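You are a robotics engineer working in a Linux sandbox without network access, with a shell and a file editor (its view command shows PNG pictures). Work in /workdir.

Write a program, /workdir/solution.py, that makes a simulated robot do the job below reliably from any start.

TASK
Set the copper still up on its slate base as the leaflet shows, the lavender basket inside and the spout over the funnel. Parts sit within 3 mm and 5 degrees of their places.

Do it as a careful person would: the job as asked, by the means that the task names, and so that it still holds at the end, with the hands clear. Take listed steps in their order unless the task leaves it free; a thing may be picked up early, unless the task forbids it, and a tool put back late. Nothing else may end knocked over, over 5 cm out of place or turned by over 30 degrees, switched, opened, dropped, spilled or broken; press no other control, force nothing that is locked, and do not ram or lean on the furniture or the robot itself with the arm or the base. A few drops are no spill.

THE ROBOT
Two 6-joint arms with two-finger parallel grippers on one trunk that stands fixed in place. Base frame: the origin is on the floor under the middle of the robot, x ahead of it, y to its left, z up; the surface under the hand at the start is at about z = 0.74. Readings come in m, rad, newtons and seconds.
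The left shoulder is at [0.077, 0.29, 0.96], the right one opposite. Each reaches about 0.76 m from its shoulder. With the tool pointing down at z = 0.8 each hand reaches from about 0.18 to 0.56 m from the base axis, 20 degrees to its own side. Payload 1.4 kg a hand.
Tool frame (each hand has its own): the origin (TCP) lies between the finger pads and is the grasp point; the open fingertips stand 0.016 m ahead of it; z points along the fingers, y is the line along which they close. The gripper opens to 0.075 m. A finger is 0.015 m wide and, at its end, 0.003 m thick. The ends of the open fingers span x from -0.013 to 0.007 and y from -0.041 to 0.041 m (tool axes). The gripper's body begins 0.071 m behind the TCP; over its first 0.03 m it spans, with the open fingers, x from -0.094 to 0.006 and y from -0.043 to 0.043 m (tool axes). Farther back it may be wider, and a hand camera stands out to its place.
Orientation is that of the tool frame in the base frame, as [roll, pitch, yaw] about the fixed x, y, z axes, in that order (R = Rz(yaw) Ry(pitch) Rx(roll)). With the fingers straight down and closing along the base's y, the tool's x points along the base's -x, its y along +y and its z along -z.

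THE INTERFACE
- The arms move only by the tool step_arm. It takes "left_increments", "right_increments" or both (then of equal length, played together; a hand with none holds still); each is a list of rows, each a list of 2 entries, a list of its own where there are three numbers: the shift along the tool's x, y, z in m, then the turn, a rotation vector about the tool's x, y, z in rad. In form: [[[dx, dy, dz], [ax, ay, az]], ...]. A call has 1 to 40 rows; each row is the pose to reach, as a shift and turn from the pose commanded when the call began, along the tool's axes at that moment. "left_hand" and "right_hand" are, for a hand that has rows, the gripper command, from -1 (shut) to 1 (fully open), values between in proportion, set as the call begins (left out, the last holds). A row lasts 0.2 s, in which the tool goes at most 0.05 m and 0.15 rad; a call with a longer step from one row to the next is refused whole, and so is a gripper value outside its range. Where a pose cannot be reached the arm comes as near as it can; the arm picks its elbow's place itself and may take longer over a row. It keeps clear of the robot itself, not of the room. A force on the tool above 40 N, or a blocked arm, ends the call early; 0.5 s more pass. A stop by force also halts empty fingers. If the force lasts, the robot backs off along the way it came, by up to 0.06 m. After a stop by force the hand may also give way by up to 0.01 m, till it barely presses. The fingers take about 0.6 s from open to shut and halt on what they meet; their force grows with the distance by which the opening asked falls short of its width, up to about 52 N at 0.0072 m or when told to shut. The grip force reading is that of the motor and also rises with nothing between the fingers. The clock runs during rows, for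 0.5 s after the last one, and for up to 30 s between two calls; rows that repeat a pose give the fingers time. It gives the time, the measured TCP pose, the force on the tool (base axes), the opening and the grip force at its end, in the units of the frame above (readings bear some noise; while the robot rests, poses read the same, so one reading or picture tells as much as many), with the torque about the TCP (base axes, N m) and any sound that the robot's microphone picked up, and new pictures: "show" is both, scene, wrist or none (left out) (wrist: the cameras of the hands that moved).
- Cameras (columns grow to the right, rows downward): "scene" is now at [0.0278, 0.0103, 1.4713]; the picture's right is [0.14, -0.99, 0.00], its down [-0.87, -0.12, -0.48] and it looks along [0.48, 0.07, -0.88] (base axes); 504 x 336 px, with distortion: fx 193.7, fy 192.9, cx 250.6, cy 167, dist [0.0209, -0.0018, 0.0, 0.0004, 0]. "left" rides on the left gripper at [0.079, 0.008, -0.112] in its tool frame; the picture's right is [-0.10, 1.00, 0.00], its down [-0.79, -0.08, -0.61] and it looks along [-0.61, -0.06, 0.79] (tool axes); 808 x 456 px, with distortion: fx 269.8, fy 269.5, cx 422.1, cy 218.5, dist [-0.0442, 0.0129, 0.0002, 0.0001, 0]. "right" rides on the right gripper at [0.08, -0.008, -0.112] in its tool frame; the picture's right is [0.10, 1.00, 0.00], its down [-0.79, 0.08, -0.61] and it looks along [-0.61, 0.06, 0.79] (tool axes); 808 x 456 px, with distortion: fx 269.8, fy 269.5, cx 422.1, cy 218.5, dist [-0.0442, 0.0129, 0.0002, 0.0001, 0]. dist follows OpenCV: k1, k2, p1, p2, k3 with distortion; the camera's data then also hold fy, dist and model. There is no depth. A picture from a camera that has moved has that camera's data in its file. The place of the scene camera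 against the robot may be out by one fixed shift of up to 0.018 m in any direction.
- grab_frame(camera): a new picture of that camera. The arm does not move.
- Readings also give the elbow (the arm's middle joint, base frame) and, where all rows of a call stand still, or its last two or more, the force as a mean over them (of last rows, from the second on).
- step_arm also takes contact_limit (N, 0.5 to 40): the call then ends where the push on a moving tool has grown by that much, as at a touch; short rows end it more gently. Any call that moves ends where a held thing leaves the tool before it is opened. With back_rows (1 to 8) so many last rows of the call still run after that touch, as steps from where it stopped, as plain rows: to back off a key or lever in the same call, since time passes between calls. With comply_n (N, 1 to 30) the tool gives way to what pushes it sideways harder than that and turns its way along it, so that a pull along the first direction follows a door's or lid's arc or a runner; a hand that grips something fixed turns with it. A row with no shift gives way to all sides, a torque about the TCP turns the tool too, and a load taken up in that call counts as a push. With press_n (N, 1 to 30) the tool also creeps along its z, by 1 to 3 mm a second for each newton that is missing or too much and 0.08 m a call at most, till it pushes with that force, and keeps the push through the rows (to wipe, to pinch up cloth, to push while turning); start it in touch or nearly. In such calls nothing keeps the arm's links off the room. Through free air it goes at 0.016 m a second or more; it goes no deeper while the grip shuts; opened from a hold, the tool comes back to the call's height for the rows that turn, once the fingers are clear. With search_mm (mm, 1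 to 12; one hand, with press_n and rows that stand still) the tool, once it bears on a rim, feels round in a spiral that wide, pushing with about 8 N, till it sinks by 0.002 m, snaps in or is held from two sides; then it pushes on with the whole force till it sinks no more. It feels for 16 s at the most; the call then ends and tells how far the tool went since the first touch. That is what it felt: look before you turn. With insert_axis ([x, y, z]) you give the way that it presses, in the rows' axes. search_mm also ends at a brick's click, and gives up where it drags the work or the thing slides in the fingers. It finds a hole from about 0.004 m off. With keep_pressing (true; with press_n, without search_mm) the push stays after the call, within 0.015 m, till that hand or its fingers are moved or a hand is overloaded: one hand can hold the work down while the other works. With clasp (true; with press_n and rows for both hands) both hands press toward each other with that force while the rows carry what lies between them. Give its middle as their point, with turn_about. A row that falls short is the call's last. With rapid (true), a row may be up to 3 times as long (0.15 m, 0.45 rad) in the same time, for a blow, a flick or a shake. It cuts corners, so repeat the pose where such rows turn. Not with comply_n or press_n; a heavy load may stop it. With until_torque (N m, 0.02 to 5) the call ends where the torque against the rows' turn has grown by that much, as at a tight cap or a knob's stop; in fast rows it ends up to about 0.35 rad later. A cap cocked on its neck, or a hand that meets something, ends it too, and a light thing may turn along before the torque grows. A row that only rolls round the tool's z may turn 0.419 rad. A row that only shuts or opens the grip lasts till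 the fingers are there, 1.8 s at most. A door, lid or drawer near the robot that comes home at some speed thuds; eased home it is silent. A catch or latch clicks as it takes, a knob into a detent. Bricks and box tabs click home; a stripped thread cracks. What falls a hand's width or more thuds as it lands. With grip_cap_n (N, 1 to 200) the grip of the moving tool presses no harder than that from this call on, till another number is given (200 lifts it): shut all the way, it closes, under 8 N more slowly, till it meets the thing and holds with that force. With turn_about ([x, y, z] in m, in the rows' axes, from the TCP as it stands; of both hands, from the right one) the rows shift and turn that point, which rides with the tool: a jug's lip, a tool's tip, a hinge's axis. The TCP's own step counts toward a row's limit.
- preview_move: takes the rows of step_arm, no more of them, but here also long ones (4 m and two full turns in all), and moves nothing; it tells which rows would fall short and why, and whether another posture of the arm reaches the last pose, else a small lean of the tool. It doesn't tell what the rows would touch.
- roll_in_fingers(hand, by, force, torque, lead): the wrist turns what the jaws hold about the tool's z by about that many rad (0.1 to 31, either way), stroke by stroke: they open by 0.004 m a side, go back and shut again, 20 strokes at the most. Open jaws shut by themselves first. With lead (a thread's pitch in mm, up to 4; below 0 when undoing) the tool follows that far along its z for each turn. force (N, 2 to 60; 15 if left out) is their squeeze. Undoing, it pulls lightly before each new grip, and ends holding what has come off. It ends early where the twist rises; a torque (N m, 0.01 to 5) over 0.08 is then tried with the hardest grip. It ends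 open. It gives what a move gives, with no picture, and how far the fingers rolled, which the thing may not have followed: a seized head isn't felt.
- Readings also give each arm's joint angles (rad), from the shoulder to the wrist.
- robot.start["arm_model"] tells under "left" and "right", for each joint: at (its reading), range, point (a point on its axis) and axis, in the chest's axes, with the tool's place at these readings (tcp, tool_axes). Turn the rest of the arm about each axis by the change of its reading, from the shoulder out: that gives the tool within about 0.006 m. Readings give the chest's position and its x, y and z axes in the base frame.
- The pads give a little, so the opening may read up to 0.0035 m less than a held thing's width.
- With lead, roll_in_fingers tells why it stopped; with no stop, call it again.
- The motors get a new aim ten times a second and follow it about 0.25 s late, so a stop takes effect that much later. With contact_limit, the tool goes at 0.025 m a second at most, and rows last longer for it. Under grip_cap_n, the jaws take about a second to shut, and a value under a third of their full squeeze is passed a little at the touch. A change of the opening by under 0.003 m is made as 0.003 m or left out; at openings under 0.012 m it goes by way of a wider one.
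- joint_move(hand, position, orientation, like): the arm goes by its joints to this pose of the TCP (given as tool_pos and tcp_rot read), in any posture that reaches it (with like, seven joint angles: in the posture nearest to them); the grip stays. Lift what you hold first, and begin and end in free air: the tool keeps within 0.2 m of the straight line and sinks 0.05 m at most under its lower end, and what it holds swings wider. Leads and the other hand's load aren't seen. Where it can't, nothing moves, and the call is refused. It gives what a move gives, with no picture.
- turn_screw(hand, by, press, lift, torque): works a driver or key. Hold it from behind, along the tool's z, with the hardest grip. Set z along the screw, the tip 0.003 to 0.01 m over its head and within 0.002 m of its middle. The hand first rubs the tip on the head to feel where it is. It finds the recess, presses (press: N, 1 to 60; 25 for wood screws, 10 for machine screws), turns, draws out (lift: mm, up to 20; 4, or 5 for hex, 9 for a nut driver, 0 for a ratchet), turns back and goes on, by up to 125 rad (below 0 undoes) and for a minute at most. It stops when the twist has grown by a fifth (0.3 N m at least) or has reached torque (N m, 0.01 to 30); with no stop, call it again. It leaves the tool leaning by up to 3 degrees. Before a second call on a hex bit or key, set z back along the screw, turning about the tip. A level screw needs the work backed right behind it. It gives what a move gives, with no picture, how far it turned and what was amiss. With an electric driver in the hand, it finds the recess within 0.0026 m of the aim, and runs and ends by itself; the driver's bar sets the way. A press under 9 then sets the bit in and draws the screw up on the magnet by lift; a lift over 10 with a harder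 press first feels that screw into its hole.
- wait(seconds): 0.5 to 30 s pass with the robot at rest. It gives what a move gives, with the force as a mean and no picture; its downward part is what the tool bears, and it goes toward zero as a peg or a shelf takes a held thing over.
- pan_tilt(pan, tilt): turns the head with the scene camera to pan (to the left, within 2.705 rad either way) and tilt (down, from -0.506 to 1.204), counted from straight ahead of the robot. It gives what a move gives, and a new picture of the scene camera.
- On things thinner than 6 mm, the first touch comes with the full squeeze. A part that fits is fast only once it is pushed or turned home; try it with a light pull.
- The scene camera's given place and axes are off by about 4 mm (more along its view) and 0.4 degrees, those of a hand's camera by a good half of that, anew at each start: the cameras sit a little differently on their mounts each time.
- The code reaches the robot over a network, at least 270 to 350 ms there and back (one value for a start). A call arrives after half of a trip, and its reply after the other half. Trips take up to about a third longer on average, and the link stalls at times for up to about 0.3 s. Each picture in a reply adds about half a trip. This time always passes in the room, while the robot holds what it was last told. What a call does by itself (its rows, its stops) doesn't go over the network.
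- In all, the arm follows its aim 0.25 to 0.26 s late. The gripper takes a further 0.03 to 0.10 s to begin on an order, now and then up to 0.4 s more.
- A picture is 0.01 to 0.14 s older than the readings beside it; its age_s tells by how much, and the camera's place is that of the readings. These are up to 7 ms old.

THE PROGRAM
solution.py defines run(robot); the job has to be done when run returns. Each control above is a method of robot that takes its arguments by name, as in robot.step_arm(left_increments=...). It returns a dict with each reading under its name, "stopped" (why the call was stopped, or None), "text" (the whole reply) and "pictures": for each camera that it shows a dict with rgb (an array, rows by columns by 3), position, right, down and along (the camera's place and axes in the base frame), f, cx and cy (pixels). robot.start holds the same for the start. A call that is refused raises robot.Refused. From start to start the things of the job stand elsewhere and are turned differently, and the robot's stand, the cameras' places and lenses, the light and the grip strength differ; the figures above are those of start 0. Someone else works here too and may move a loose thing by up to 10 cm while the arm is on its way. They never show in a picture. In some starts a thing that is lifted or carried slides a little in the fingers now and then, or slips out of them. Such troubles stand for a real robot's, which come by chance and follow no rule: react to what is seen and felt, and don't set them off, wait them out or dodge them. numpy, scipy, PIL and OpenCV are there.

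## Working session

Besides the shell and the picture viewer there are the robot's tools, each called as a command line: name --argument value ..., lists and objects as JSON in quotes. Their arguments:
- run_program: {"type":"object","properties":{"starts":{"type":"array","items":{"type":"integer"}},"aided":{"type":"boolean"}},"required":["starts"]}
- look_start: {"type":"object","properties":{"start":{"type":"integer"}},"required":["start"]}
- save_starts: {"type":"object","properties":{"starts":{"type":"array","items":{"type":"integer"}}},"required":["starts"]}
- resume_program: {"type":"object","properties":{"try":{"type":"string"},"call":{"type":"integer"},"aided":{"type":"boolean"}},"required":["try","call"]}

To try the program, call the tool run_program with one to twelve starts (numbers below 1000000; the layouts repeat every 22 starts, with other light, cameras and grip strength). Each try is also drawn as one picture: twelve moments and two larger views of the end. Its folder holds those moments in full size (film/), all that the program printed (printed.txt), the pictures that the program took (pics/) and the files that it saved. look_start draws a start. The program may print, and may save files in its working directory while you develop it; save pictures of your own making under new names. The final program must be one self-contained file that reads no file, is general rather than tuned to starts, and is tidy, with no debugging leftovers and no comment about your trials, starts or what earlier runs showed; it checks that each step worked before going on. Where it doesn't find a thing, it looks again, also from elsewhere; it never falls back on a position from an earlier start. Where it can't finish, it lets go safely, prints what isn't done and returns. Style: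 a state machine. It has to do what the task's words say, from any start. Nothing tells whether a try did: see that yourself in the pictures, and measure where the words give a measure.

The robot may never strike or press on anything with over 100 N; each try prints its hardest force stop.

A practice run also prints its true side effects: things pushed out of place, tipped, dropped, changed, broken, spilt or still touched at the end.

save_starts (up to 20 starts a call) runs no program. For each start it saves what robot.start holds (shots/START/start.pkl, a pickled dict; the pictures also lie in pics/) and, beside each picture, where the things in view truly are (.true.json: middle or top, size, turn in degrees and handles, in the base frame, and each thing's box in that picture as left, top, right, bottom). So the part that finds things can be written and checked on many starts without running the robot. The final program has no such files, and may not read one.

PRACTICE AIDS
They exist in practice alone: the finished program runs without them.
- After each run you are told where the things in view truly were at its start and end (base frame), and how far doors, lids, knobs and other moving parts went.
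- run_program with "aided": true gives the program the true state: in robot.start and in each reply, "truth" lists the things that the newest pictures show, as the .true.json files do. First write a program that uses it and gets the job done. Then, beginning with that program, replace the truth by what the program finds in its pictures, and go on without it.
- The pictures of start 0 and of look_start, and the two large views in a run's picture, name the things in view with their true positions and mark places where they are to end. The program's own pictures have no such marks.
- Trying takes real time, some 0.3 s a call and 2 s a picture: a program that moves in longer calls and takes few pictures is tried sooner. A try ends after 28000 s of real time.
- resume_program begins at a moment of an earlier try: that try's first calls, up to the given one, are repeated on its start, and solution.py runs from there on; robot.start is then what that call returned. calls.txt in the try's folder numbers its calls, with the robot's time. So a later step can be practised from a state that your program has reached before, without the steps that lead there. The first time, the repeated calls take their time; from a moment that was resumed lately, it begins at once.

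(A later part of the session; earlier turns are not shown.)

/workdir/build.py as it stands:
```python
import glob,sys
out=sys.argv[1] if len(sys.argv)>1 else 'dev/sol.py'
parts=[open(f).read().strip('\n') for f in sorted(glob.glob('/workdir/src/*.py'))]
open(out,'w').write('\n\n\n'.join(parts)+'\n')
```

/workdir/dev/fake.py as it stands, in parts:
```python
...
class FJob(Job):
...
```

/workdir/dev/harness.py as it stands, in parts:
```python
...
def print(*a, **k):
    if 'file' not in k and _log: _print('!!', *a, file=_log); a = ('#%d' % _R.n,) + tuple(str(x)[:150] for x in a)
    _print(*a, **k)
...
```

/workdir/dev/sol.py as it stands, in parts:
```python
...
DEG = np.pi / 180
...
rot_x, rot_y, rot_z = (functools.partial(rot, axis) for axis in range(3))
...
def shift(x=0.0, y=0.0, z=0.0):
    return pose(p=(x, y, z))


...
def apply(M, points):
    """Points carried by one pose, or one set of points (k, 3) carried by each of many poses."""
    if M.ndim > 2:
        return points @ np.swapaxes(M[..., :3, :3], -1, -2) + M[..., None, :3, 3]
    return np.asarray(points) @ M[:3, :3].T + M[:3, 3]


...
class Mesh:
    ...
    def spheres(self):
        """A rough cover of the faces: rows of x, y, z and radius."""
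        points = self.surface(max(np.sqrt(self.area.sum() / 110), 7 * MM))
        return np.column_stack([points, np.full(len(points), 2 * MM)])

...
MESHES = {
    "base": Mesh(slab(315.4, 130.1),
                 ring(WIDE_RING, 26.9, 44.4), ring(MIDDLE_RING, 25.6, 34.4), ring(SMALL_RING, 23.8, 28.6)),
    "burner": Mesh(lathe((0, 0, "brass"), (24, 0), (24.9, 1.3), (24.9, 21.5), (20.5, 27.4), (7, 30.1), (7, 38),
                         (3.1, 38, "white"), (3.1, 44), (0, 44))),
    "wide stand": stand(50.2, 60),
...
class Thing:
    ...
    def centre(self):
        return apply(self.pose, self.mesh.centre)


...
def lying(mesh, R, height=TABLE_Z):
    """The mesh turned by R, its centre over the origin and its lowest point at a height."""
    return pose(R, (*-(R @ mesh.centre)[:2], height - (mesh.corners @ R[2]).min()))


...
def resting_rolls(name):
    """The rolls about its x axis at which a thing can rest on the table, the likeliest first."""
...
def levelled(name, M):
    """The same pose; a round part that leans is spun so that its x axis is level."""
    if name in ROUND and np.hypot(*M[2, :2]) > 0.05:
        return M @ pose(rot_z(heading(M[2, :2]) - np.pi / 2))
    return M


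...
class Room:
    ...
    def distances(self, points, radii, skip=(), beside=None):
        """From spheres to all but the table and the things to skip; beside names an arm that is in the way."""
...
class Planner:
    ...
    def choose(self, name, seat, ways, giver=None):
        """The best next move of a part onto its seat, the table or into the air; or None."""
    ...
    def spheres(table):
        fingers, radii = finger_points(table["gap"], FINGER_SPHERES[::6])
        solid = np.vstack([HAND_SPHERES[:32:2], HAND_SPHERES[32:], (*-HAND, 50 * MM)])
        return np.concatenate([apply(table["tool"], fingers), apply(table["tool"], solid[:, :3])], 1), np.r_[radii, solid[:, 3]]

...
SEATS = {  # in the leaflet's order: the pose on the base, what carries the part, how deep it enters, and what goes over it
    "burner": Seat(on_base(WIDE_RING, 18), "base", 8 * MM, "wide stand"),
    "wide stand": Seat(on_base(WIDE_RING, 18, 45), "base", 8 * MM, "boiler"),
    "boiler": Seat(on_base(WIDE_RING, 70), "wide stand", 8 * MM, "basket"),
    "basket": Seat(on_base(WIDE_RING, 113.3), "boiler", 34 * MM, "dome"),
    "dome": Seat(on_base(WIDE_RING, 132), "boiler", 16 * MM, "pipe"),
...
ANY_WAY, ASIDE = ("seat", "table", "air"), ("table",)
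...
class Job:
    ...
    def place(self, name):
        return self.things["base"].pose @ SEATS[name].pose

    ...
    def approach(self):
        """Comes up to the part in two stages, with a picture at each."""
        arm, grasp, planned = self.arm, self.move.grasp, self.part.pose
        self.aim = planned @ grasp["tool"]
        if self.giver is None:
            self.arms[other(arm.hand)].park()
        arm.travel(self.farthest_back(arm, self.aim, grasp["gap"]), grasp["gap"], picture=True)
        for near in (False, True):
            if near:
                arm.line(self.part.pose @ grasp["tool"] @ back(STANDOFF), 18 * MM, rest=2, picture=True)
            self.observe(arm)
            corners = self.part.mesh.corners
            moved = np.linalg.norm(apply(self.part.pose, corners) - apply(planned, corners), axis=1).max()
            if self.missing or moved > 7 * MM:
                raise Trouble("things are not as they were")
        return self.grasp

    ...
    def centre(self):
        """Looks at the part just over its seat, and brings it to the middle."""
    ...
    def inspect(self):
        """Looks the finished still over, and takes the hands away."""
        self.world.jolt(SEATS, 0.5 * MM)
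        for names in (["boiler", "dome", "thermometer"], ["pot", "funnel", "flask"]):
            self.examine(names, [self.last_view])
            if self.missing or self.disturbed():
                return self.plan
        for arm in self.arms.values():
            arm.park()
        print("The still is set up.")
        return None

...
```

```bash
cd /workdir && cat tmp/fk1.txt tmp/fk2.txt | sed 's/:0.12:0.12//; s/things are not as they were/TANATW/g; s/The still is set up/OK/; s/ calls//' | cut -c1-300
```

```text
0:2:0.06 200 23s !dropped at [0.46 0.39] roll 0 !dropped at [ 0.35 -0.05] roll 0 moved to [ 0.34 -0.03] !TANATW !OK.
1:2:0.06 192 30s moved to [0.27 0.32] !TANATW !dropped at [ 0.37 -0.28] roll 0 ther:r10 !OK.
2:2:0.06 196 18s !dropped at [0.45 0.41] roll 0 !dropped at [0.53 0.22] roll 0 !OK.
3:2:0.06 64 20s !dropped at [0.42 0.3 ] roll 135 !no grasp is within reach x10 !basket, dome, flask, funnel, tall stand, pot, pipe, thermometer
4:2:0.06 219 25s moved to [0.44 0.28] !TANATW funn:lT13 !dropped at [0.34 0.22] roll 0 pot:rT14 ther:r9 !OK.
5:2:0.06 215 31s !dropped at [0.42 0.18] roll 90 moved to [0.37 0.17] !TANATW moved to [ 0.49 -0.01] !TANATW ther:rT17 !dropped at [ 0.5  -0.18] roll 0 !OK.
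6:2:0.06 235 53s ther:rT19 !dropped at [ 0.32 -0.2 ] roll 0 pot:rT12 moved to [ 0.46 -0.46] !TANATW pipe:rT18 !dropped at [0.38 0.16] roll 91 pipe:lA12 !OK.
7:2:0.06 205 43s !dropped at [0.45 0.18] roll 0 !dropped at [ 0.56 -0.  ] roll 91 pipe:rA13 !OK.
8:2:0.06 193 32s moved to [ 0.23 -0.15] !TANATW moved to [0.35 0.33] !TANATW pipe:rA13 ther:r7 !OK.
10:2:0.06 227 45s ther:rT20 !dropped at [ 0.33 -0.08] roll 0 !dropped at [ 0.27 -0.07] roll 0 pipe:rA13 moved to [ 0.62 -0.25] !TANATW pipe:rA13 moved to [ 0.41 -0.25] !TANATW !OK.
11:2:0.06 64 20s !dropped at [0.43 0.42] roll 135 !no grasp is within reach x10 !basket, dome, flask, funnel, tall stand, pot, pipe, thermometer
12:2:0.06 201 31s moved to [0.28 0.22] !TANATW moved to [ 0.57 -0.09] !TANATW !dropped at [0.57 0.17] roll 91 pipe:lA14 ther:r9 !OK.
13:2:0.06 206 32s pipe:rT12 ther:rT18 !OK.
15:2:0.06 216 38s !dropped at [0.5  0.13] roll 0 !dropped at [ 0.47 -0.23] roll 91 pipe:rA13 ther:lT20 !OK.
14:2:0.06 205 41s !dropped at [0.44 0.16] roll 0 pot:r7 pipe:rT9 ther:r10 !OK.
17:2:0.06 217 27s ther:lT18 moved to [0.37 0.32] !TANATW !dropped at [0.37 0.27] roll 0 !dropped at [0.59 0.06] roll 0 moved to [ 0.4  -0.33] !TANATW !OK.
18:2:0.06 32 15s funn:rT15 (lift HIT -1) !dropped at [0.26 0.04] roll 136 !no grasp is within reach x10 !burner, wide stand, boiler, basket, dome, flask, funnel, tall stand, pot, pipe, thermometer
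16:2:0.06 202 46s moved to [0.24 0.24] !TANATW pipe:rT10 !dropped at [0.26 0.21] roll 91 pipe:lA12 !dropped at [0.47 0.17] roll 91 pipe:l7 ther:r10 !OK.
19:2:0.06 19 9s !dropped at [0.4  0.18] roll 136 !no grasp is within reach x10 !burner, wide stand, boiler, basket, dome, flask, funnel, tall stand, pot, pipe, thermometer
21:2:0.06 60 16s pipe:lT41 !dropped at [0.63 0.18] roll 91 pipe:lT40 moved to [0.46 0.41] !TANATW !dropped at [0.63 0.16] roll 90 wide:rT20 moved to [0.66 0.2 ] !TANATW !no grasp is within reach x8 !wide stand, boiler, basket, dome, flask, funnel, tall stand, pot, pipe, thermometer
20:2:0.06 224 44s !dropped at [0.24 0.29] roll 0 !dropped at [0.46 0.32] roll 0 moved to [0.47 0.24] !TANATW ther:lT15 moved to [ 0.29 -0.26] !TANATW pipe:rA13 !OK.
31:2:0.06 180 21s pot:r13 !OK.
0:3:0.0 22 14s moved to [0.32 0.25] !TANATW !dropped at [0.42 0.13] roll 90 !no grasp is within reach x9 !burner, wide stand, boiler, basket, dome, flask, funnel, tall stand, pot, pipe, thermometer
1:3:0.0 194 30s moved to [0.27 0.28] !TANATW !dropped at [0.28 0.17] roll 0 ther:r7 moved to [ 0.39 -0.3 ] !TANATW !OK.
2:3:0.0 183 47s moved to [0.42 0.24] !TANATW moved to [0.33 0.47] !TANATW pot:rT13 !dropped at [0.59 0.21] roll 91 !no grasp is within reach x10 !pipe, thermometer
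3:3:0.0 185 40s moved to [0.22 0.19] !TANATW moved to [0.31 0.45] !TANATW ther:l9 !dropped at [0.19 0.14] roll 95 !no grasp is within reach x10 !thermometer
4:3:0.0 208 22s moved to [0.45 0.31] !TANATW !dropped at [0.42 0.17] roll 90 burn:l12 moved to [0.4 0.2] !TANATW !dropped at [ 0.48 -0.17] roll 0 funn:r11 pot:r8 !OK.
5:3:0.0 21 20s moved to [0.41 0.21] !TANATW !dropped at [0.42 0.16] roll 136 !no grasp is within reach x9 !burner, wide stand, boiler, basket, dome, flask, funnel, tall stand, pot, pipe, thermometer
6:3:0.0 229 26s moved to [ 0.3  -0.06] !TANATW !dropped at [ 0.3  -0.05] roll 0 moved to [ 0.52 -0.44] !TANATW !dropped at [ 0.33 -0.23] roll 0 pot:rT12 pipe:rT14 !OK.
7:3:0.0 186 33s moved to [0.47 0.07] !TANATW moved to [0.52 0.41] !TANATW ther:r8 !OK.
8:3:0.0 211 33s moved to [ 0.25 -0.09] !TANATW !dropped at [ 0.26 -0.04] roll 0 moved to [ 0.45 -0.4 ] !TANATW !dropped at [ 0.28 -0.18] roll 0 pipe:rA20 !OK.
10:3:0.0 157 38s moved to [0.36 0.34] !TANATW ther:lT14 moved to [0.2  0.15] !TANATW ther:lT18 !dropped at [0.2  0.02] roll 0 !dropped at [0.51 0.09] roll 90 !no grasp is within reach x9 !tall stand, pot, pipe, thermometer
11:3:0.0 205 34s moved to [0.54 0.15] !TANATW moved to [0.51 0.42] !TANATW pot:rT10 pipe:rA14 !OK.
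13:3:0.0 21 12s moved to [0.55 0.51] !TANATW !dropped at [0.42 0.34] roll 90 !no grasp is within reach x9 !burner, wide stand, boiler, basket, dome, flask, funnel, tall stand, pot, pipe, thermometer
12:3:0.0 220 40s moved to [0.28 0.14] !TANATW moved to [0.59 0.4 ] !TANATW ther:rT20 !dropped at [0.22 0.12] roll 95 ther:rT23 !OK.
14:3:0.0 21 17s moved to [0.37 0.22] !TANATW !dropped at [0.33 0.15] roll 136 !no grasp is within reach x9 !burner, wide stand, boiler, basket, dome, flask, funnel, tall stand, pot, pipe, thermometer
16:3:0.0 21 17s moved to [0.43 0.04] !TANATW !dropped at [ 0.42 -0.09] roll 136 !no grasp is within reach x9 !burner, wide stand, boiler, basket, dome, flask, funnel, tall stand, pot, pipe, thermometer
15:3:0.0 219 35s moved to [0.24 0.31] !TANATW !dropped at [0.23 0.21] roll 0 moved to [ 0.39 -0.25] !TANATW !dropped at [ 0.28 -0.13] roll 0 ther:lT19 !OK.
17:3:0.0 213 28s moved to [0.25 0.25] !TANATW !dropped at [0.25 0.17] roll 0 moved to [ 0.53 -0.38] !TANATW !dropped at [ 0.28 -0.14] roll 0 ther:rT18 !OK.
19:3:0.0 211 32s moved to [0.3  0.25] !TANATW !dropped at [0.3  0.17] roll 0 moved to [ 0.34 -0.17] !TANATW !dropped at [ 0.35 -0.14] roll 0 pot:r12 pipe:rA15 !OK.
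18:3:0.0 235 52s moved to [0.2  0.26] !TANATW !dropped at [0.24 0.1 ] roll 90 burn:l23 funn:rT14 (lift HIT -2) moved to [0.63 0.33] !TANATW !dropped at [0.54 0.16] roll 0 pipe:rT9 ther:r46 !OK.
20:3:0.0 21 14s moved to [0.33 0.3 ] !TANATW !dropped at [0.36 0.23] roll 136 !no grasp is within reach x9 !burner, wide stand, boiler, basket, dome, flask, funnel, tall stand, pot, pipe, thermometer
21:3:0.0 21 12s moved to [0.39 0.32] !TANATW !dropped at [0.39 0.22] roll 90 !no grasp is within reach x9 !burner, wide stand, boiler, basket, dome, flask, funnel, tall stand, pot, pipe, thermometer
31:3:0.0 215 25s moved to [0.34 0.28] !TANATW !dropped at [0.32 0.18] roll 0 moved to [ 0.5  -0.37] !TANATW !dropped at [ 0.34 -0.1 ] roll 0 pot:rT17 !OK.
```

```bash
cd /workdir && cat > tmp/tumble.py <<'E'
from fake import *
def trial(m,name,roll,seed):
    j=FJob(m,seed); P=j.planner; T=j.things
    for n in list(SEATS)[:list(SEATS).index(name)]: T[n].pose=j.place(n)
    mesh=MESHES[name]; at=T[name].centre(); at=at+(j.place(name)[:3,3]-at)*j.rng.uniform(0,.9)
    for k in range(3000):
        M=shift(*at[:2]+j.rng.normal(0,.03*(1+k/200),2))@lying(mesh,rot_z(j.rng.uniform(0,6.3))@rot_x(roll)); c=apply(M,mesh.centre)
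        if j.room.distances(apply(M,mesh.spheres[:,:3]),mesh.spheres[:,3],[name]).min()>.003 and c[0]>j.room.near_edge+.02 and c[1]>j.room.right_edge+.02: break
    T[name].pose=M; s=''; giver=None
    for k in range(5):
        T[name].pose=levelled(name,T[name].pose)
        mv=P.choose(name,j.place(name),ANY_WAY) or P.choose(name,j.place(name),ANY_WAY)
        if mv is None: return s+'X'
        s+={'seat':'s','table':'T','air':'A'}[mv.onto]
        if mv.onto!='table': return s
        T[name].pose=mv.goal
    return s+'X'
for name in sys.argv[1:]:
    name=name.replace('_',' ')
    for roll in resting_rolls(name):
        if (roll<=0 and name not in('pipe','thermometer')) or roll<0: continue
        t0=time.time(); r=[trial(m,name,roll,m) for m in (0,1,2,3,4,5,6,7,8,10,13,16)]
        print(name,'%.0f'%(roll/DEG),'ok %d/12'%sum('X' not in x for x in r),' '.join(r),'%.0fs'%(time.time()-t0),flush=True)
E
cat > tb <<'E'
#!/bin/bash
cd /workdir; python build.py; printf '%s\n' "${@:-burner wide_stand boiler basket dome flask funnel tall_stand pot pipe thermometer}" | xargs -P2 -n1 ./py tmp/tumble.py
E
chmod +x tb; time ./tb
```

```text
wide stand 90 ok 6/12 X s X X s X s X s s s X 9s
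burner 90 ok 4/12 X X X s s s s X X X X X 14s
boiler 125 ok 2/12 X X X X X X X X s X X s 15s
burner 136 ok 0/12 X X X X X X X X X X X X 13s
dome 77 ok 9/12 s s X s s s X s s X s s 9s
basket 82 ok 9/12 s s s s s s X X s X s s 12s
dome 124 ok 3/12 X X X X X s X X s s X X 11s
basket 135 ok 0/12 X X X X X X X X X X X X 14s
funnel 59 ok 12/12 s s s s s s s s s s s s 9s
flask 90 ok 9/12 s X s s X s X s s Ts s s 17s
funnel 180 ok 0/12 X X X X X X X X X X X X 12s
tall stand 90 ok 3/12 X X X s s s X X X X X X 9s
flask 113 ok 0/12 X X X X X X X X X X X X 17s
pot 49 ok 12/12 s s s s Ts s Ts s s Ts Ts s 12s
pot 90 ok 8/12 s X X Ts s X X Ts Ts Ts Ts s 16s
pot 140 ok 0/12 X X X X X X X X X X X X 9s
pipe 91 ok 10/12 X s s A s A X A A A A s 59s
thermometer 95 ok 11/12 Ts Ts s s Ts X Ts s s s Ts s 31s
real	2m33.650s
user	4m49.627s
sys	0m2.360s
```

```bash
cd /workdir && ls && wc -l src/*
```

```text
__pycache__
build.py
dev
fk
lg
mk
pics
py
rp
runs
shots
solution.py
src
st
start0
tb
tmp
   101 src/00_head.py
   122 src/10_kinematics.py
   154 src/20_mesh.py
    73 src/30_shapes.py
   397 src/40_vision.py
   376 src/50_find.py
   212 src/60_room.py
   322 src/65_plan.py
   149 src/70_motion.py
   546 src/80_job.py
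  2452 total
```

```bash
cd /workdir && ./mk '{}' && ls runs | tail -30 | tr '\n' ' '
```

```text
{}
021_start18 021_start20 021_start5 021_start7 022_start3 023_start45 023_start46 023_start47 023_start48 023_start50 023_start52 023_start55 023_start62 023_start64 024_start66 024_start71 024_start73 024_start75 024_start79 024_start82 024_start85 024_start87 025_start65 025_start76 025_start78 025_start80 025_start81 025_start83 025_start84 025_start86 
```

run_program --starts '[89,90,91,92,94,96,99,79]' --aided true

```text
start 89: the program ran to its end; ended at 626 s after 274 calls; force stops 0; side effects: none; picture: runs/026_start89/film.png
truly, at the start (base frame, m): slate still base middle [0.349, -0.001, 0.753], turned 117.0 degrees; spirit burner middle [0.304, 0.238, 0.762], turned -112.0 degrees; wide iron stand middle [0.367, 0.354, 0.77], turned 86.0 degrees; copper boiler middle [0.585, 0.331, 0.778], turned 120.0 degrees; lavender basket middle [0.444, 0.218, 0.769], turned -2.0 degrees; onion dome middle [0.542, 0.178, 0.781], turned -86.0 degrees; small glass flask middle [0.362, -0.314, 0.768], turned 178.0 degrees; enamel funnel middle [0.238, -0.253, 0.757], turned 169.0 degrees; tall iron stand middle [0.266, -0.352, 0.785], turned -89.0 degrees; cooling pot middle [0.486, -0.338, 0.785], turned 3.0 degrees; swan neck pipe middle [0.485, -0.222, 0.786], turned 180.0 degrees; thermometer middle [0.458, -0.261, 0.749], turned 79.0 degrees; address label middle [0.31, 0.51, 0.815], turned -90.0 degrees; label feeder middle [0.336, 0.51, 0.777], turned -90.0 degrees; drilled oak block middle [0.418, -0.222, 0.762], turned -180.0 degrees; brown carton right bottom flap middle [0.288, 0.7, 0.744], turned to -0.0 degrees (shut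 90.0, open 0.0)
truly, at the end (base frame, m): slate still base middle [0.349, -0.001, 0.753], turned 117.0 degrees; spirit burner middle [0.392, -0.084, 0.78], turned -144.0 degrees; wide iron stand middle [0.392, -0.083, 0.788], turned 29.0 degrees; copper boiler middle [0.391, -0.082, 0.848], turned 73.0 degrees; onion dome middle [0.392, -0.082, 0.913], turned -119.0 degrees; small glass flask middle [0.294, 0.106, 0.786], turned -139.0 degrees; enamel funnel middle [0.295, 0.107, 0.817], turned -88.0 degrees; tall iron stand middle [0.328, 0.042, 0.803], turned -63.0 degrees; cooling pot middle [0.321, 0.057, 0.885], turned 118.0 degrees; swan neck pipe middle [0.361, -0.02, 0.956], turned 117.0 degrees; thermometer middle [0.393, -0.082, 1.012], turned 159.0 degrees; address label middle [0.31, 0.51, 0.815], turned -90.0 degrees; label feeder middle [0.336, 0.51, 0.777], turned -90.0 degrees; drilled oak block middle [0.418, -0.222, 0.762], turned -180.0 degrees; brown carton right bottom flap middle [0.288, 0.7, 0.744], turned to -0.0 degrees (shut 90.0, open 0.0); brown carton back bottom flap middle [0.284, 0.735, 0.751], turned to 0.0 degrees (shut 90.0, open 0.0)
truly, parts that move: brown carton right bottom flap turns from 90 (shut) to 0 (open) degrees: -0 at the start, -0 to -0 on the way, -0 at the end; brown carton right top flap turns from 90 (shut) to 0 (open) degrees: -0 at the start, -0 to -0 on the way, -0 at the end; brown carton right wall turns from 90 (shut) to 0 (open) degrees: 2 at the start, 2 to 2 on the way, 2 at the end; brown carton back bottom flap turns from 90 (shut) to 0 (open) degrees: 0 at the start, 0 to 0 on the way, 0 at the end; brown carton back wall turns from 90 (shut) to 0 (open) degrees: 178 at the start, 178 to 178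 on the way, 178 at the end
#41 wide stand: things are not as they were
#273 The still is set up.
TRUE over 2.6mm/3deg:

start 90: the program ran to its end; ended at 726 s after 294 calls; force stops 0; side effects: none; picture: runs/026_start90/film.png
truly, at the start (base frame, m): slate still base middle [0.461, 0.097, 0.753], turned 176.0 degrees; spirit burner middle [0.431, 0.246, 0.762], turned 106.0 degrees; wide iron stand middle [0.344, 0.465, 0.77], turned 113.0 degrees; copper boiler middle [0.569, 0.44, 0.778], turned 174.0 degrees; lavender basket middle [0.406, 0.339, 0.769], turned -51.0 degrees; onion dome middle [0.555, 0.286, 0.781], turned -48.0 degrees; small glass flask middle [0.489, -0.21, 0.768], turned -86.0 degrees; enamel funnel middle [0.293, -0.068, 0.757], turned -118.0 degrees; tall iron stand middle [0.364, -0.168, 0.785], turned -91.0 degrees; cooling pot middle [0.601, -0.166, 0.785], turned -15.0 degrees; swan neck pipe middle [0.538, -0.053, 0.786], turned -177.0 degrees; thermometer middle [0.277, -0.217, 0.749], turned 17.0 degrees; drilled oak block middle [0.471, -0.057, 0.762], turned -177.0 degrees
truly, at the end (base frame, m): slate still base middle [0.461, 0.097, 0.753], turned 176.0 degrees; spirit burner middle [0.554, 0.09, 0.78], turned 88.0 degrees; wide iron stand middle [0.553, 0.09, 0.788], turned 86.0 degrees; copper boiler middle [0.554, 0.091, 0.848], turned 140.0 degrees; onion dome middle [0.554, 0.091, 0.913], turned -63.0 degrees; small glass flask middle [0.342, 0.105, 0.786], turned -45.0 degrees; enamel funnel middle [0.342, 0.104, 0.817], turned -92.0 degrees; tall iron stand middle [0.412, 0.101, 0.803], turned -93.0 degrees; cooling pot middle [0.397, 0.101, 0.885], turned 177.0 degrees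; swan neck pipe middle [0.484, 0.096, 0.956], turned 176.0 degrees; thermometer middle [0.554, 0.092, 1.012], turned 158.0 degrees; address label middle [0.36, 0.66, 0.815], turned -90.0 degrees; label feeder middle [0.386, 0.66, 0.777], turned -90.0 degrees; drilled oak block middle [0.471, -0.057, 0.762], turned -177.0 degrees
truly, parts that move: brown carton back bottom flap turns from 90 (shut) to 0 (open) degrees: 0 at the start, 0 to 0 on the way, 0 at the end; brown carton right top flap turns from 90 (shut) to 0 (open) degrees: -0 at the start, -0 to -0 on the way, -0 at the end
#43 wide stand: things are not as they were
#205 pot: things are not as they were
#293 The still is set up.
TRUE over 2.6mm/3deg:

start 91: the program ran to its end; ended at 601 s after 247 calls; force stops 0; side effects: none; picture: runs/026_start91/film.png
truly, at the start (base frame, m): slate still base middle [0.369, 0.082, 0.753], turned -90.0 degrees; spirit burner middle [0.226, 0.191, 0.762], turned -162.0 degrees; wide iron stand middle [0.323, 0.45, 0.77], turned 80.0 degrees; copper boiler middle [0.485, 0.519, 0.778], turned 14.0 degrees; lavender basket middle [0.46, 0.325, 0.769], turned 145.0 degrees; onion dome middle [0.339, 0.32, 0.781], turned 103.0 degrees; small glass flask middle [0.374, -0.258, 0.768], turned -1.0 degrees; enamel funnel middle [0.235, 0.109, 0.757], turned 126.0 degrees; tall iron stand middle [0.211, -0.245, 0.785], turned -75.0 degrees; cooling pot middle [0.486, -0.233, 0.785], turned -148.0 degrees; swan neck pipe middle [0.435, -0.122, 0.786], turned 180.0 degrees; thermometer middle [0.307, -0.191, 0.749], turned -81.0 degrees; drilled oak block middle [0.368, -0.122, 0.762], turned -180.0 degrees; leaflet middle [0.673,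 0.108, 0.873], turned -89.0 degrees
truly, at the end (base frame, m): slate still base middle [0.369, 0.082, 0.753], turned -90.0 degrees; spirit burner middle [0.37, 0.174, 0.78], turned -163.0 degrees; wide iron stand middle [0.371, 0.173, 0.788], turned 0.0 degrees; copper boiler middle [0.37, 0.173, 0.848], turned -32.0 degrees; onion dome middle [0.37, 0.174, 0.913], turned 74.0 degrees; small glass flask middle [0.369, -0.037, 0.786], turned 29.0 degrees; enamel funnel middle [0.369, -0.038, 0.817], turned 95.0 degrees; tall iron stand middle [0.369, 0.035, 0.803], turned -90.0 degrees; cooling pot middle [0.368, 0.018, 0.885], turned -92.0 degrees; swan neck pipe middle [0.37, 0.104, 0.956], turned -91.0 degrees; thermometer middle [0.37, 0.174, 1.012], turned 60.0 degrees; address label middle [0.26, 0.61, 0.815], turned -90.0 degrees; label feeder middle [0.286, 0.61, 0.777], turned -90.0 degrees; drilled oak block middle [0.367, -0.122, 0.762], turned -180.0 degrees
truly, parts that move: brown carton right bottom flap turns from 90 (shut) to 0 (open) degrees: -0 at the start, -0 to -0 on the way, -0 at the end; brown carton right top flap turns from 90 (shut) to 0 (open) degrees: -0 at the start, -0 to -0 on the way, -0 at the end; brown carton back wall turns from 90 (shut) to 0 (open) degrees: 178 at the start, 178 to 178 on the way, 178 at the end
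#152 tall stand: things are not as they were
#246 The still is set up.
TRUE over 2.6mm/3deg:

start 92: the program ran to its end; ended at 444 s after 195 calls; force stops 0; side effects: none; picture: runs/026_start92/film.png
truly, at the start (base frame, m): slate still base middle [0.473, 0.057, 0.753], turned -9.0 degrees; spirit burner middle [0.484, 0.262, 0.762], turned -45.0 degrees; wide iron stand middle [0.415, 0.452, 0.77], turned 165.0 degrees; copper boiler middle [0.58, 0.428, 0.778], turned -156.0 degrees; lavender basket middle [0.334, 0.223, 0.769], turned 168.0 degrees; onion dome middle [0.309, 0.324, 0.781], turned -97.0 degrees; small glass flask middle [0.517, -0.259, 0.768], turned -114.0 degrees; enamel funnel middle [0.337, -0.065, 0.753], turned -175.0 degrees; tall iron stand middle [0.322, -0.216, 0.785], turned 163.0 degrees; cooling pot middle [0.639, -0.227, 0.785], turned -46.0 degrees; swan neck pipe middle [0.471, -0.188, 0.75], turned -169.0 degrees; thermometer middle [0.36, -0.301, 0.749], turned 14.0 degrees; drilled oak block middle [0.466, -0.107, 0.762], turned -178.0 degrees
truly, at the end (base frame, m): slate still base middle [0.473, 0.057, 0.753], turned -9.0 degrees; spirit burner middle [0.381, 0.069, 0.78], turned -82.0 degrees; wide iron stand middle [0.382, 0.07, 0.788], turned 82.0 degrees; copper boiler middle [0.382, 0.069, 0.848], turned 153.0 degrees; onion dome middle [0.382, 0.07, 0.913], turned -138.0 degrees; small glass flask middle [0.592, 0.04, 0.786], turned -107.0 degrees; enamel funnel middle [0.656, 0.176, 0.753], turned -177.0 degrees; tall iron stand middle [0.322, -0.216, 0.785], turned 163.0 degrees; cooling pot middle [0.639, -0.227, 0.785], turned -46.0 degrees; swan neck pipe middle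 [0.471, -0.188, 0.75], turned -169.0 degrees; thermometer middle [0.36, -0.301, 0.749], turned 14.0 degrees; address label middle [0.36, 0.61, 0.815], turned -90.0 degrees; label feeder middle [0.386, 0.61, 0.777], turned -90.0 degrees; drilled oak block middle [0.466, -0.107, 0.762], turned -178.0 degrees
truly, parts that move: brown carton right bottom flap turns from 90 (shut) to 0 (open) degrees: -0 at the start, -0 to -0 on the way, -0 at the end; brown carton right top flap turns from 90 (shut) to 0 (open) degrees: -0 at the start, -0 to -0 on the way, -0 at the end; brown carton back top flap turns from 90 (shut) to 0 (open) degrees: 0 at the start, 0 to 0 on the way, 0 at the end; brown carton back bottom flap turns from 90 (shut) to 0 (open) degrees: 0 at the start, 0 to 0 on the way, 0 at the end
#22 burner: things are not as they were
#163 funnel: it is caught on the rim of its seat
#173 funnel: it is caught on the rim of its seat
#175 funnel: the part can't be set down as it is held
#177 funnel: the part can't be set down as it is held
#179 funnel: the part can't be set down as it is held
#181 funnel: the part can't be set down as it is held
#183 funnel: the part can't be set down as it is held
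#185 funnel: the part can't be set down as it is held
#187 funnel: the part can't be set down as it is held
#189 funnel: the part can't be set down as it is held
#191 funnel: the part can't be set down as it is held
#194 Not done: funnel, tall stand, pot, pipe, thermometer
TRUE over 2.6mm/3deg: funn(43,146,-64|0,57) tall(-154,-293,-18|-8,0) pot(147,-244,-100|-37,0) pipe(195,-218,-206|-160,91) ther(37,-371,-263|0,96)

start 94: the program ran to its end; ended at 1112 s after 468 calls; force stops 0; side effects: none; picture: runs/026_start94/film.png
truly, at the start (base frame, m): slate still base middle [0.455, -0.102, 0.753], turned -90.0 degrees; spirit burner middle [0.336, -0.104, 0.762], turned -117.0 degrees; wide iron stand middle [0.414, 0.238, 0.77], turned -74.0 degrees; copper boiler middle [0.645, 0.233, 0.778], turned -41.0 degrees; lavender basket middle [0.475, 0.121, 0.769], turned 15.0 degrees; onion dome middle [0.596, 0.037, 0.781], turned -84.0 degrees; small glass flask middle [0.458, -0.415, 0.768], turned -118.0 degrees; enamel funnel middle [0.338, -0.205, 0.757], turned 10.0 degrees; tall iron stand middle [0.358, -0.451, 0.785], turned 1.0 degrees; cooling pot middle [0.622, -0.465, 0.785], turned 109.0 degrees; swan neck pipe middle [0.629, -0.181, 0.75], turned 81.0 degrees; thermometer middle [0.564, -0.192, 0.749], turned -5.0 degrees; address label middle [0.36, 0.41, 0.815], turned -90.0 degrees; label feeder middle [0.386, 0.41, 0.777], turned -90.0 degrees; brown carton right bottom flap middle [0.338, 0.6, 0.744], turned to -0.0 degrees (shut 90.0, open 0.0); drilled oak block middle [0.468, -0.322, 0.762], turned -180.0 degrees
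truly, at the end (base frame, m): slate still base middle [0.455, -0.102, 0.753], turned -90.0 degrees; spirit burner middle [0.454, -0.009, 0.78], turned -116.0 degrees; wide iron stand middle [0.454, -0.012, 0.788], turned -90.0 degrees; copper boiler middle [0.455, -0.01, 0.848], turned -72.0 degrees; onion dome middle [0.456, -0.01, 0.913], turned -24.0 degrees; small glass flask middle [0.455, -0.223, 0.786], turned -89.0 degrees; enamel funnel middle [0.455, -0.223, 0.817], turned 10.0 degrees; tall iron stand middle [0.456, -0.151, 0.803], turned 0.0 degrees; cooling pot middle [0.456, -0.166, 0.885], turned -91.0 degrees; swan neck pipe middle [0.456, -0.08, 0.956], turned -90.0 degrees; thermometer middle [0.456, -0.01, 1.012], turned 109.0 degrees; address label middle [0.36, 0.41, 0.815], turned -90.0 degrees; label feeder middle [0.386, 0.41, 0.777], turned -90.0 degrees; brown carton back bottom flap middle [0.334, 0.635, 0.751], turned to 0.0 degrees (shut 90.0, open 0.0); drilled oak block middle [0.468, -0.322, 0.762], turned -180.0 degrees; brown carton back wall middle [0.423, 0.635, 0.751], turned to 178.0 degrees (shut 90.0, open 0.0)
truly, parts that move: brown carton right bottom flap turns from 90 (shut) to 0 (open) degrees: -0 at the start, -0 to -0 on the way, -0 at the end; brown carton back bottom flap turns from 90 (shut) to 0 (open) degrees: 0 at the start, 0 to 0 on the way, 0 at the end; brown carton right top flap turns from 90 (shut) to 0 (open) degrees: -0 at the start, -0 to -0 on the way, -0 at the end; brown carton right wall turns from 90 (shut) to 0 (open) degrees: 2 at the start, 2 to 2 on the way, 2 at the end; brown carton back wall turns from 90 (shut) to 0 (open) degrees: 178 at the start, 178 to 178 on the way, 178 at the end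; brown carton back top flap turns from 90 (shut) to 0 (open) degrees: 0 at the start, 0 to 0 on the way, 0 at the end
#128 dome: it does not sit in its place
#152 dome: it does not sit in its place
#237 dome: the boiler has left its place
#378 pot: it does not sit in its place
#403 pipe: things are not as they were
#467 The still is set up.
TRUE over 2.6mm/3deg: wide(3,-1,0|0,0)

start 96: the program ran to its end; ended at 621 s after 260 calls; force stops 0; side effects: none; picture: runs/026_start96/film.png
truly, at the start (base frame, m): slate still base middle [0.405, -0.052, 0.753], turned -90.0 degrees; spirit burner middle [0.284, -0.132, 0.762], turned -14.0 degrees; wide iron stand middle [0.368, 0.313, 0.77], turned -69.0 degrees; copper boiler middle [0.563, 0.328, 0.778], turned -7.0 degrees; lavender basket middle [0.37, 0.187, 0.769], turned -157.0 degrees; onion dome middle [0.53, 0.186, 0.781], turned -131.0 degrees; small glass flask middle [0.384, -0.375, 0.768], turned -111.0 degrees; enamel funnel middle [0.259, -0.226, 0.752], turned -49.0 degrees; tall iron stand middle [0.293, -0.365, 0.785], turned -92.0 degrees; cooling pot middle [0.551, -0.381, 0.785], turned -21.0 degrees; swan neck pipe middle [0.572, -0.121, 0.75], turned 40.0 degrees; thermometer middle [0.567, -0.094, 0.749], turned -11.0 degrees; drilled oak block middle [0.418, -0.272, 0.762], turned -180.0 degrees; address label middle [0.31, 0.46, 0.815], turned -90.0 degrees
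truly, at the end (base frame, m): slate still base middle [0.405, -0.053, 0.753], turned -90.0 degrees; spirit burner middle [0.405, 0.041, 0.78], turned 2.0 degrees; wide iron stand middle [0.406, 0.039, 0.788], turned -90.0 degrees; copper boiler middle [0.406, 0.039, 0.848], turned -52.0 degrees; onion dome middle [0.405, 0.04, 0.913], turned -147.0 degrees; small glass flask middle [0.405, -0.173, 0.786], turned -80.0 degrees; enamel funnel middle [0.406, -0.172, 0.817], turned -103.0 degrees; tall iron stand middle [0.405, -0.099, 0.803], turned -90.0 degrees; cooling pot middle [0.405, -0.116, 0.885], turned -91.0 degrees; swan neck pipe middle [0.405, -0.029, 0.956], turned -90.0 degrees; thermometer middle [0.406, 0.041, 1.012], turned 131.0 degrees; address label middle [0.31, 0.46, 0.815], turned -90.0 degrees; label feeder middle [0.336, 0.46, 0.777], turned -90.0 degrees; drilled oak block middle [0.418, -0.272, 0.762], turned -180.0 degrees; brown carton right bottom flap middle [0.288, 0.65, 0.744], turned to -0.0 degrees (shut 90.0, open 0.0); brown carton back bottom flap middle [0.284, 0.685, 0.751], turned to 0.0 degrees (shut 90.0, open 0.0)
truly, parts that move: brown carton right bottom flap turns from 90 (shut) to 0 (open) degrees: -0 at the start, -0 to -0 on the way, -0 at the end; brown carton right top flap turns from 90 (shut) to 0 (open) degrees: -0 at the start, -0 to -0 on the way, -0 at the end; brown carton right wall turns from 90 (shut) to 0 (open) degrees: 2 at the start, 2 to 2 on the way, 2 at the end; brown carton back bottom flap turns from 90 (shut) to 0 (open) degrees: 0 at the start, 0 to 0 on the way, 0 at the end
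#259 The still is set up.
TRUE over 2.6mm/3deg:

start 99: the program ran to its end; ended at 709 s after 273 calls; force stops 0; side effects: none; picture: runs/026_start99/film.png
truly, at the start (base frame, m): slate still base middle [0.405, 0.148, 0.753], turned -90.0 degrees; spirit burner middle [0.528, 0.208, 0.762], turned 1.0 degrees; wide iron stand middle [0.341, 0.423, 0.77], turned -118.0 degrees; copper boiler middle [0.522, 0.417, 0.778], turned 135.0 degrees; lavender basket middle [0.455, 0.548, 0.769], turned 178.0 degrees; onion dome middle [0.279, 0.235, 0.781], turned 3.0 degrees; small glass flask middle [0.396, -0.166, 0.768], turned 88.0 degrees; enamel funnel middle [0.294, 0.096, 0.757], turned 148.0 degrees; tall iron stand middle [0.28, -0.179, 0.785], turned -71.0 degrees; cooling pot middle [0.541, -0.214, 0.785], turned 36.0 degrees; swan neck pipe middle [0.574, -0.047, 0.75], turned -64.0 degrees; thermometer middle [0.353, -0.133, 0.749], turned -49.0 degrees; leaflet middle [0.727, 0.22, 0.873], turned -88.0 degrees; address label middle [0.31, 0.66, 0.815], turned -90.0 degrees; drilled oak block middle [0.422, -0.08, 0.762], turned -179.0 degrees; label feeder middle [0.336, 0.66, 0.777], turned -90.0 degrees
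truly, at the end (base frame, m): slate still base middle [0.405, 0.147, 0.753], turned -90.0 degrees; spirit burner middle [0.405, 0.24, 0.78], turned 1.0 degrees; wide iron stand middle [0.406, 0.239, 0.788], turned -180.0 degrees; copper boiler middle [0.405, 0.24, 0.848], turned 104.0 degrees; onion dome middle [0.405, 0.241, 0.913], turned -1.0 degrees; small glass flask middle [0.405, 0.029, 0.786], turned 118.0 degrees; enamel funnel middle [0.405, 0.028, 0.817], turned 133.0 degrees; tall iron stand middle [0.406, 0.101, 0.803], turned -90.0 degrees; cooling pot middle [0.406, 0.085, 0.885], turned -90.0 degrees; swan neck pipe middle [0.406, 0.171, 0.956], turned -89.0 degrees; thermometer middle [0.406, 0.241, 1.012], turned 144.0 degrees; address label middle [0.31, 0.66, 0.815], turned -90.0 degrees; label feeder middle [0.336, 0.66, 0.777], turned -90.0 degrees; drilled oak block middle [0.422, -0.08, 0.762], turned -179.0 degrees
truly, parts that move: brown carton back wall turns from 90 (shut) to 0 (open) degrees: 178 at the start, 178 to 178 on the way, 178 at the end; brown carton back bottom flap turns from 90 (shut) to 0 (open) degrees: 0 at the start, 0 to 0 on the way, 0 at the end
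#263 thermometer: it does not sit in its place
#272 The still is set up.
TRUE over 2.6mm/3deg: pot(-3,1,0|0,0)

start 79: the program ran to its end; ended at 724 s after 298 calls; force stops 0; side effects: none; picture: runs/026_start79/film.png
truly, at the start (base frame, m): slate still base middle [0.455, 0.048, 0.753], turned -90.0 degrees; spirit burner middle [0.583, 0.463, 0.762], turned -101.0 degrees; wide iron stand middle [0.382, 0.414, 0.77], turned -18.0 degrees; copper boiler middle [0.569, 0.329, 0.778], turned -61.0 degrees; lavender basket middle [0.314, 0.244, 0.769], turned 22.0 degrees; onion dome middle [0.589, 0.076, 0.781], turned -80.0 degrees; small glass flask middle [0.423, -0.313, 0.768], turned -102.0 degrees; enamel funnel middle [0.315, -0.128, 0.753], turned -30.0 degrees; tall iron stand middle [0.309, -0.272, 0.785], turned 75.0 degrees; cooling pot middle [0.604, -0.332, 0.785], turned -3.0 degrees; swan neck pipe middle [0.57, -0.158, 0.759], turned 80.0 degrees; thermometer middle [0.582, -0.045, 0.749], turned -40.0 degrees; address label middle [0.36, 0.56, 0.815], turned -90.0 degrees; label feeder middle [0.386, 0.56, 0.777], turned -90.0 degrees; drilled oak block middle [0.467, -0.172, 0.762], turned -180.0 degrees; brown carton right bottom flap middle [0.338, 0.75, 0.744], turned to -0.0 degrees (shut 90.0, open 0.0)
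truly, at the end (base frame, m): slate still base middle [0.455, 0.047, 0.753], turned -90.0 degrees; spirit burner middle [0.455, 0.139, 0.78], turned -147.0 degrees; wide iron stand middle [0.455, 0.14, 0.788], turned -90.0 degrees; copper boiler middle [0.455, 0.139, 0.848], turned -92.0 degrees; onion dome middle [0.456, 0.14, 0.913], turned -80.0 degrees; small glass flask middle [0.455, -0.071, 0.786], turned -72.0 degrees; enamel funnel middle [0.456, -0.071, 0.817], turned -75.0 degrees; tall iron stand middle [0.455, 0.0, 0.803], turned 90.0 degrees; cooling pot middle [0.456, -0.016, 0.885], turned -90.0 degrees; swan neck pipe middle [0.456, 0.07, 0.956], turned -90.0 degrees; thermometer middle [0.457, 0.139, 1.012], turned 4.0 degrees; address label middle [0.36, 0.56, 0.815], turned -90.0 degrees; label feeder middle [0.386, 0.56, 0.777], turned -90.0 degrees; drilled oak block middle [0.467, -0.172, 0.762], turned -180.0 degrees; brown carton right bottom flap middle [0.338, 0.75, 0.744], turned to -0.0 degrees (shut 90.0, open 0.0); brown carton back bottom flap middle [0.334, 0.785, 0.751], turned to 0.0 degrees (shut 90.0, open 0.0)
truly, parts that move: brown carton right bottom flap turns from 90 (shut) to 0 (open) degrees: -0 at the start, -0 to -0 on the way, -0 at the end; brown carton right top flap turns from 90 (shut) to 0 (open) degrees: -0 at the start, -0 to -0 on the way, -0 at the end; brown carton right wall turns from 90 (shut) to 0 (open) degrees: 2 at the start, 2 to 2 on the way, 2 at the end; brown carton back bottom flap turns from 90 (shut) to 0 (open) degrees: 0 at the start, 0 to 0 on the way, 0 at the end; brown carton back top flap turns from 90 (shut) to 0 (open) degrees: 0 at the start, 0 to 0 on the way, 0 at the end
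#83 basket: things are not as they were
#297 The still is set up.
TRUE over 2.6mm/3deg:
```

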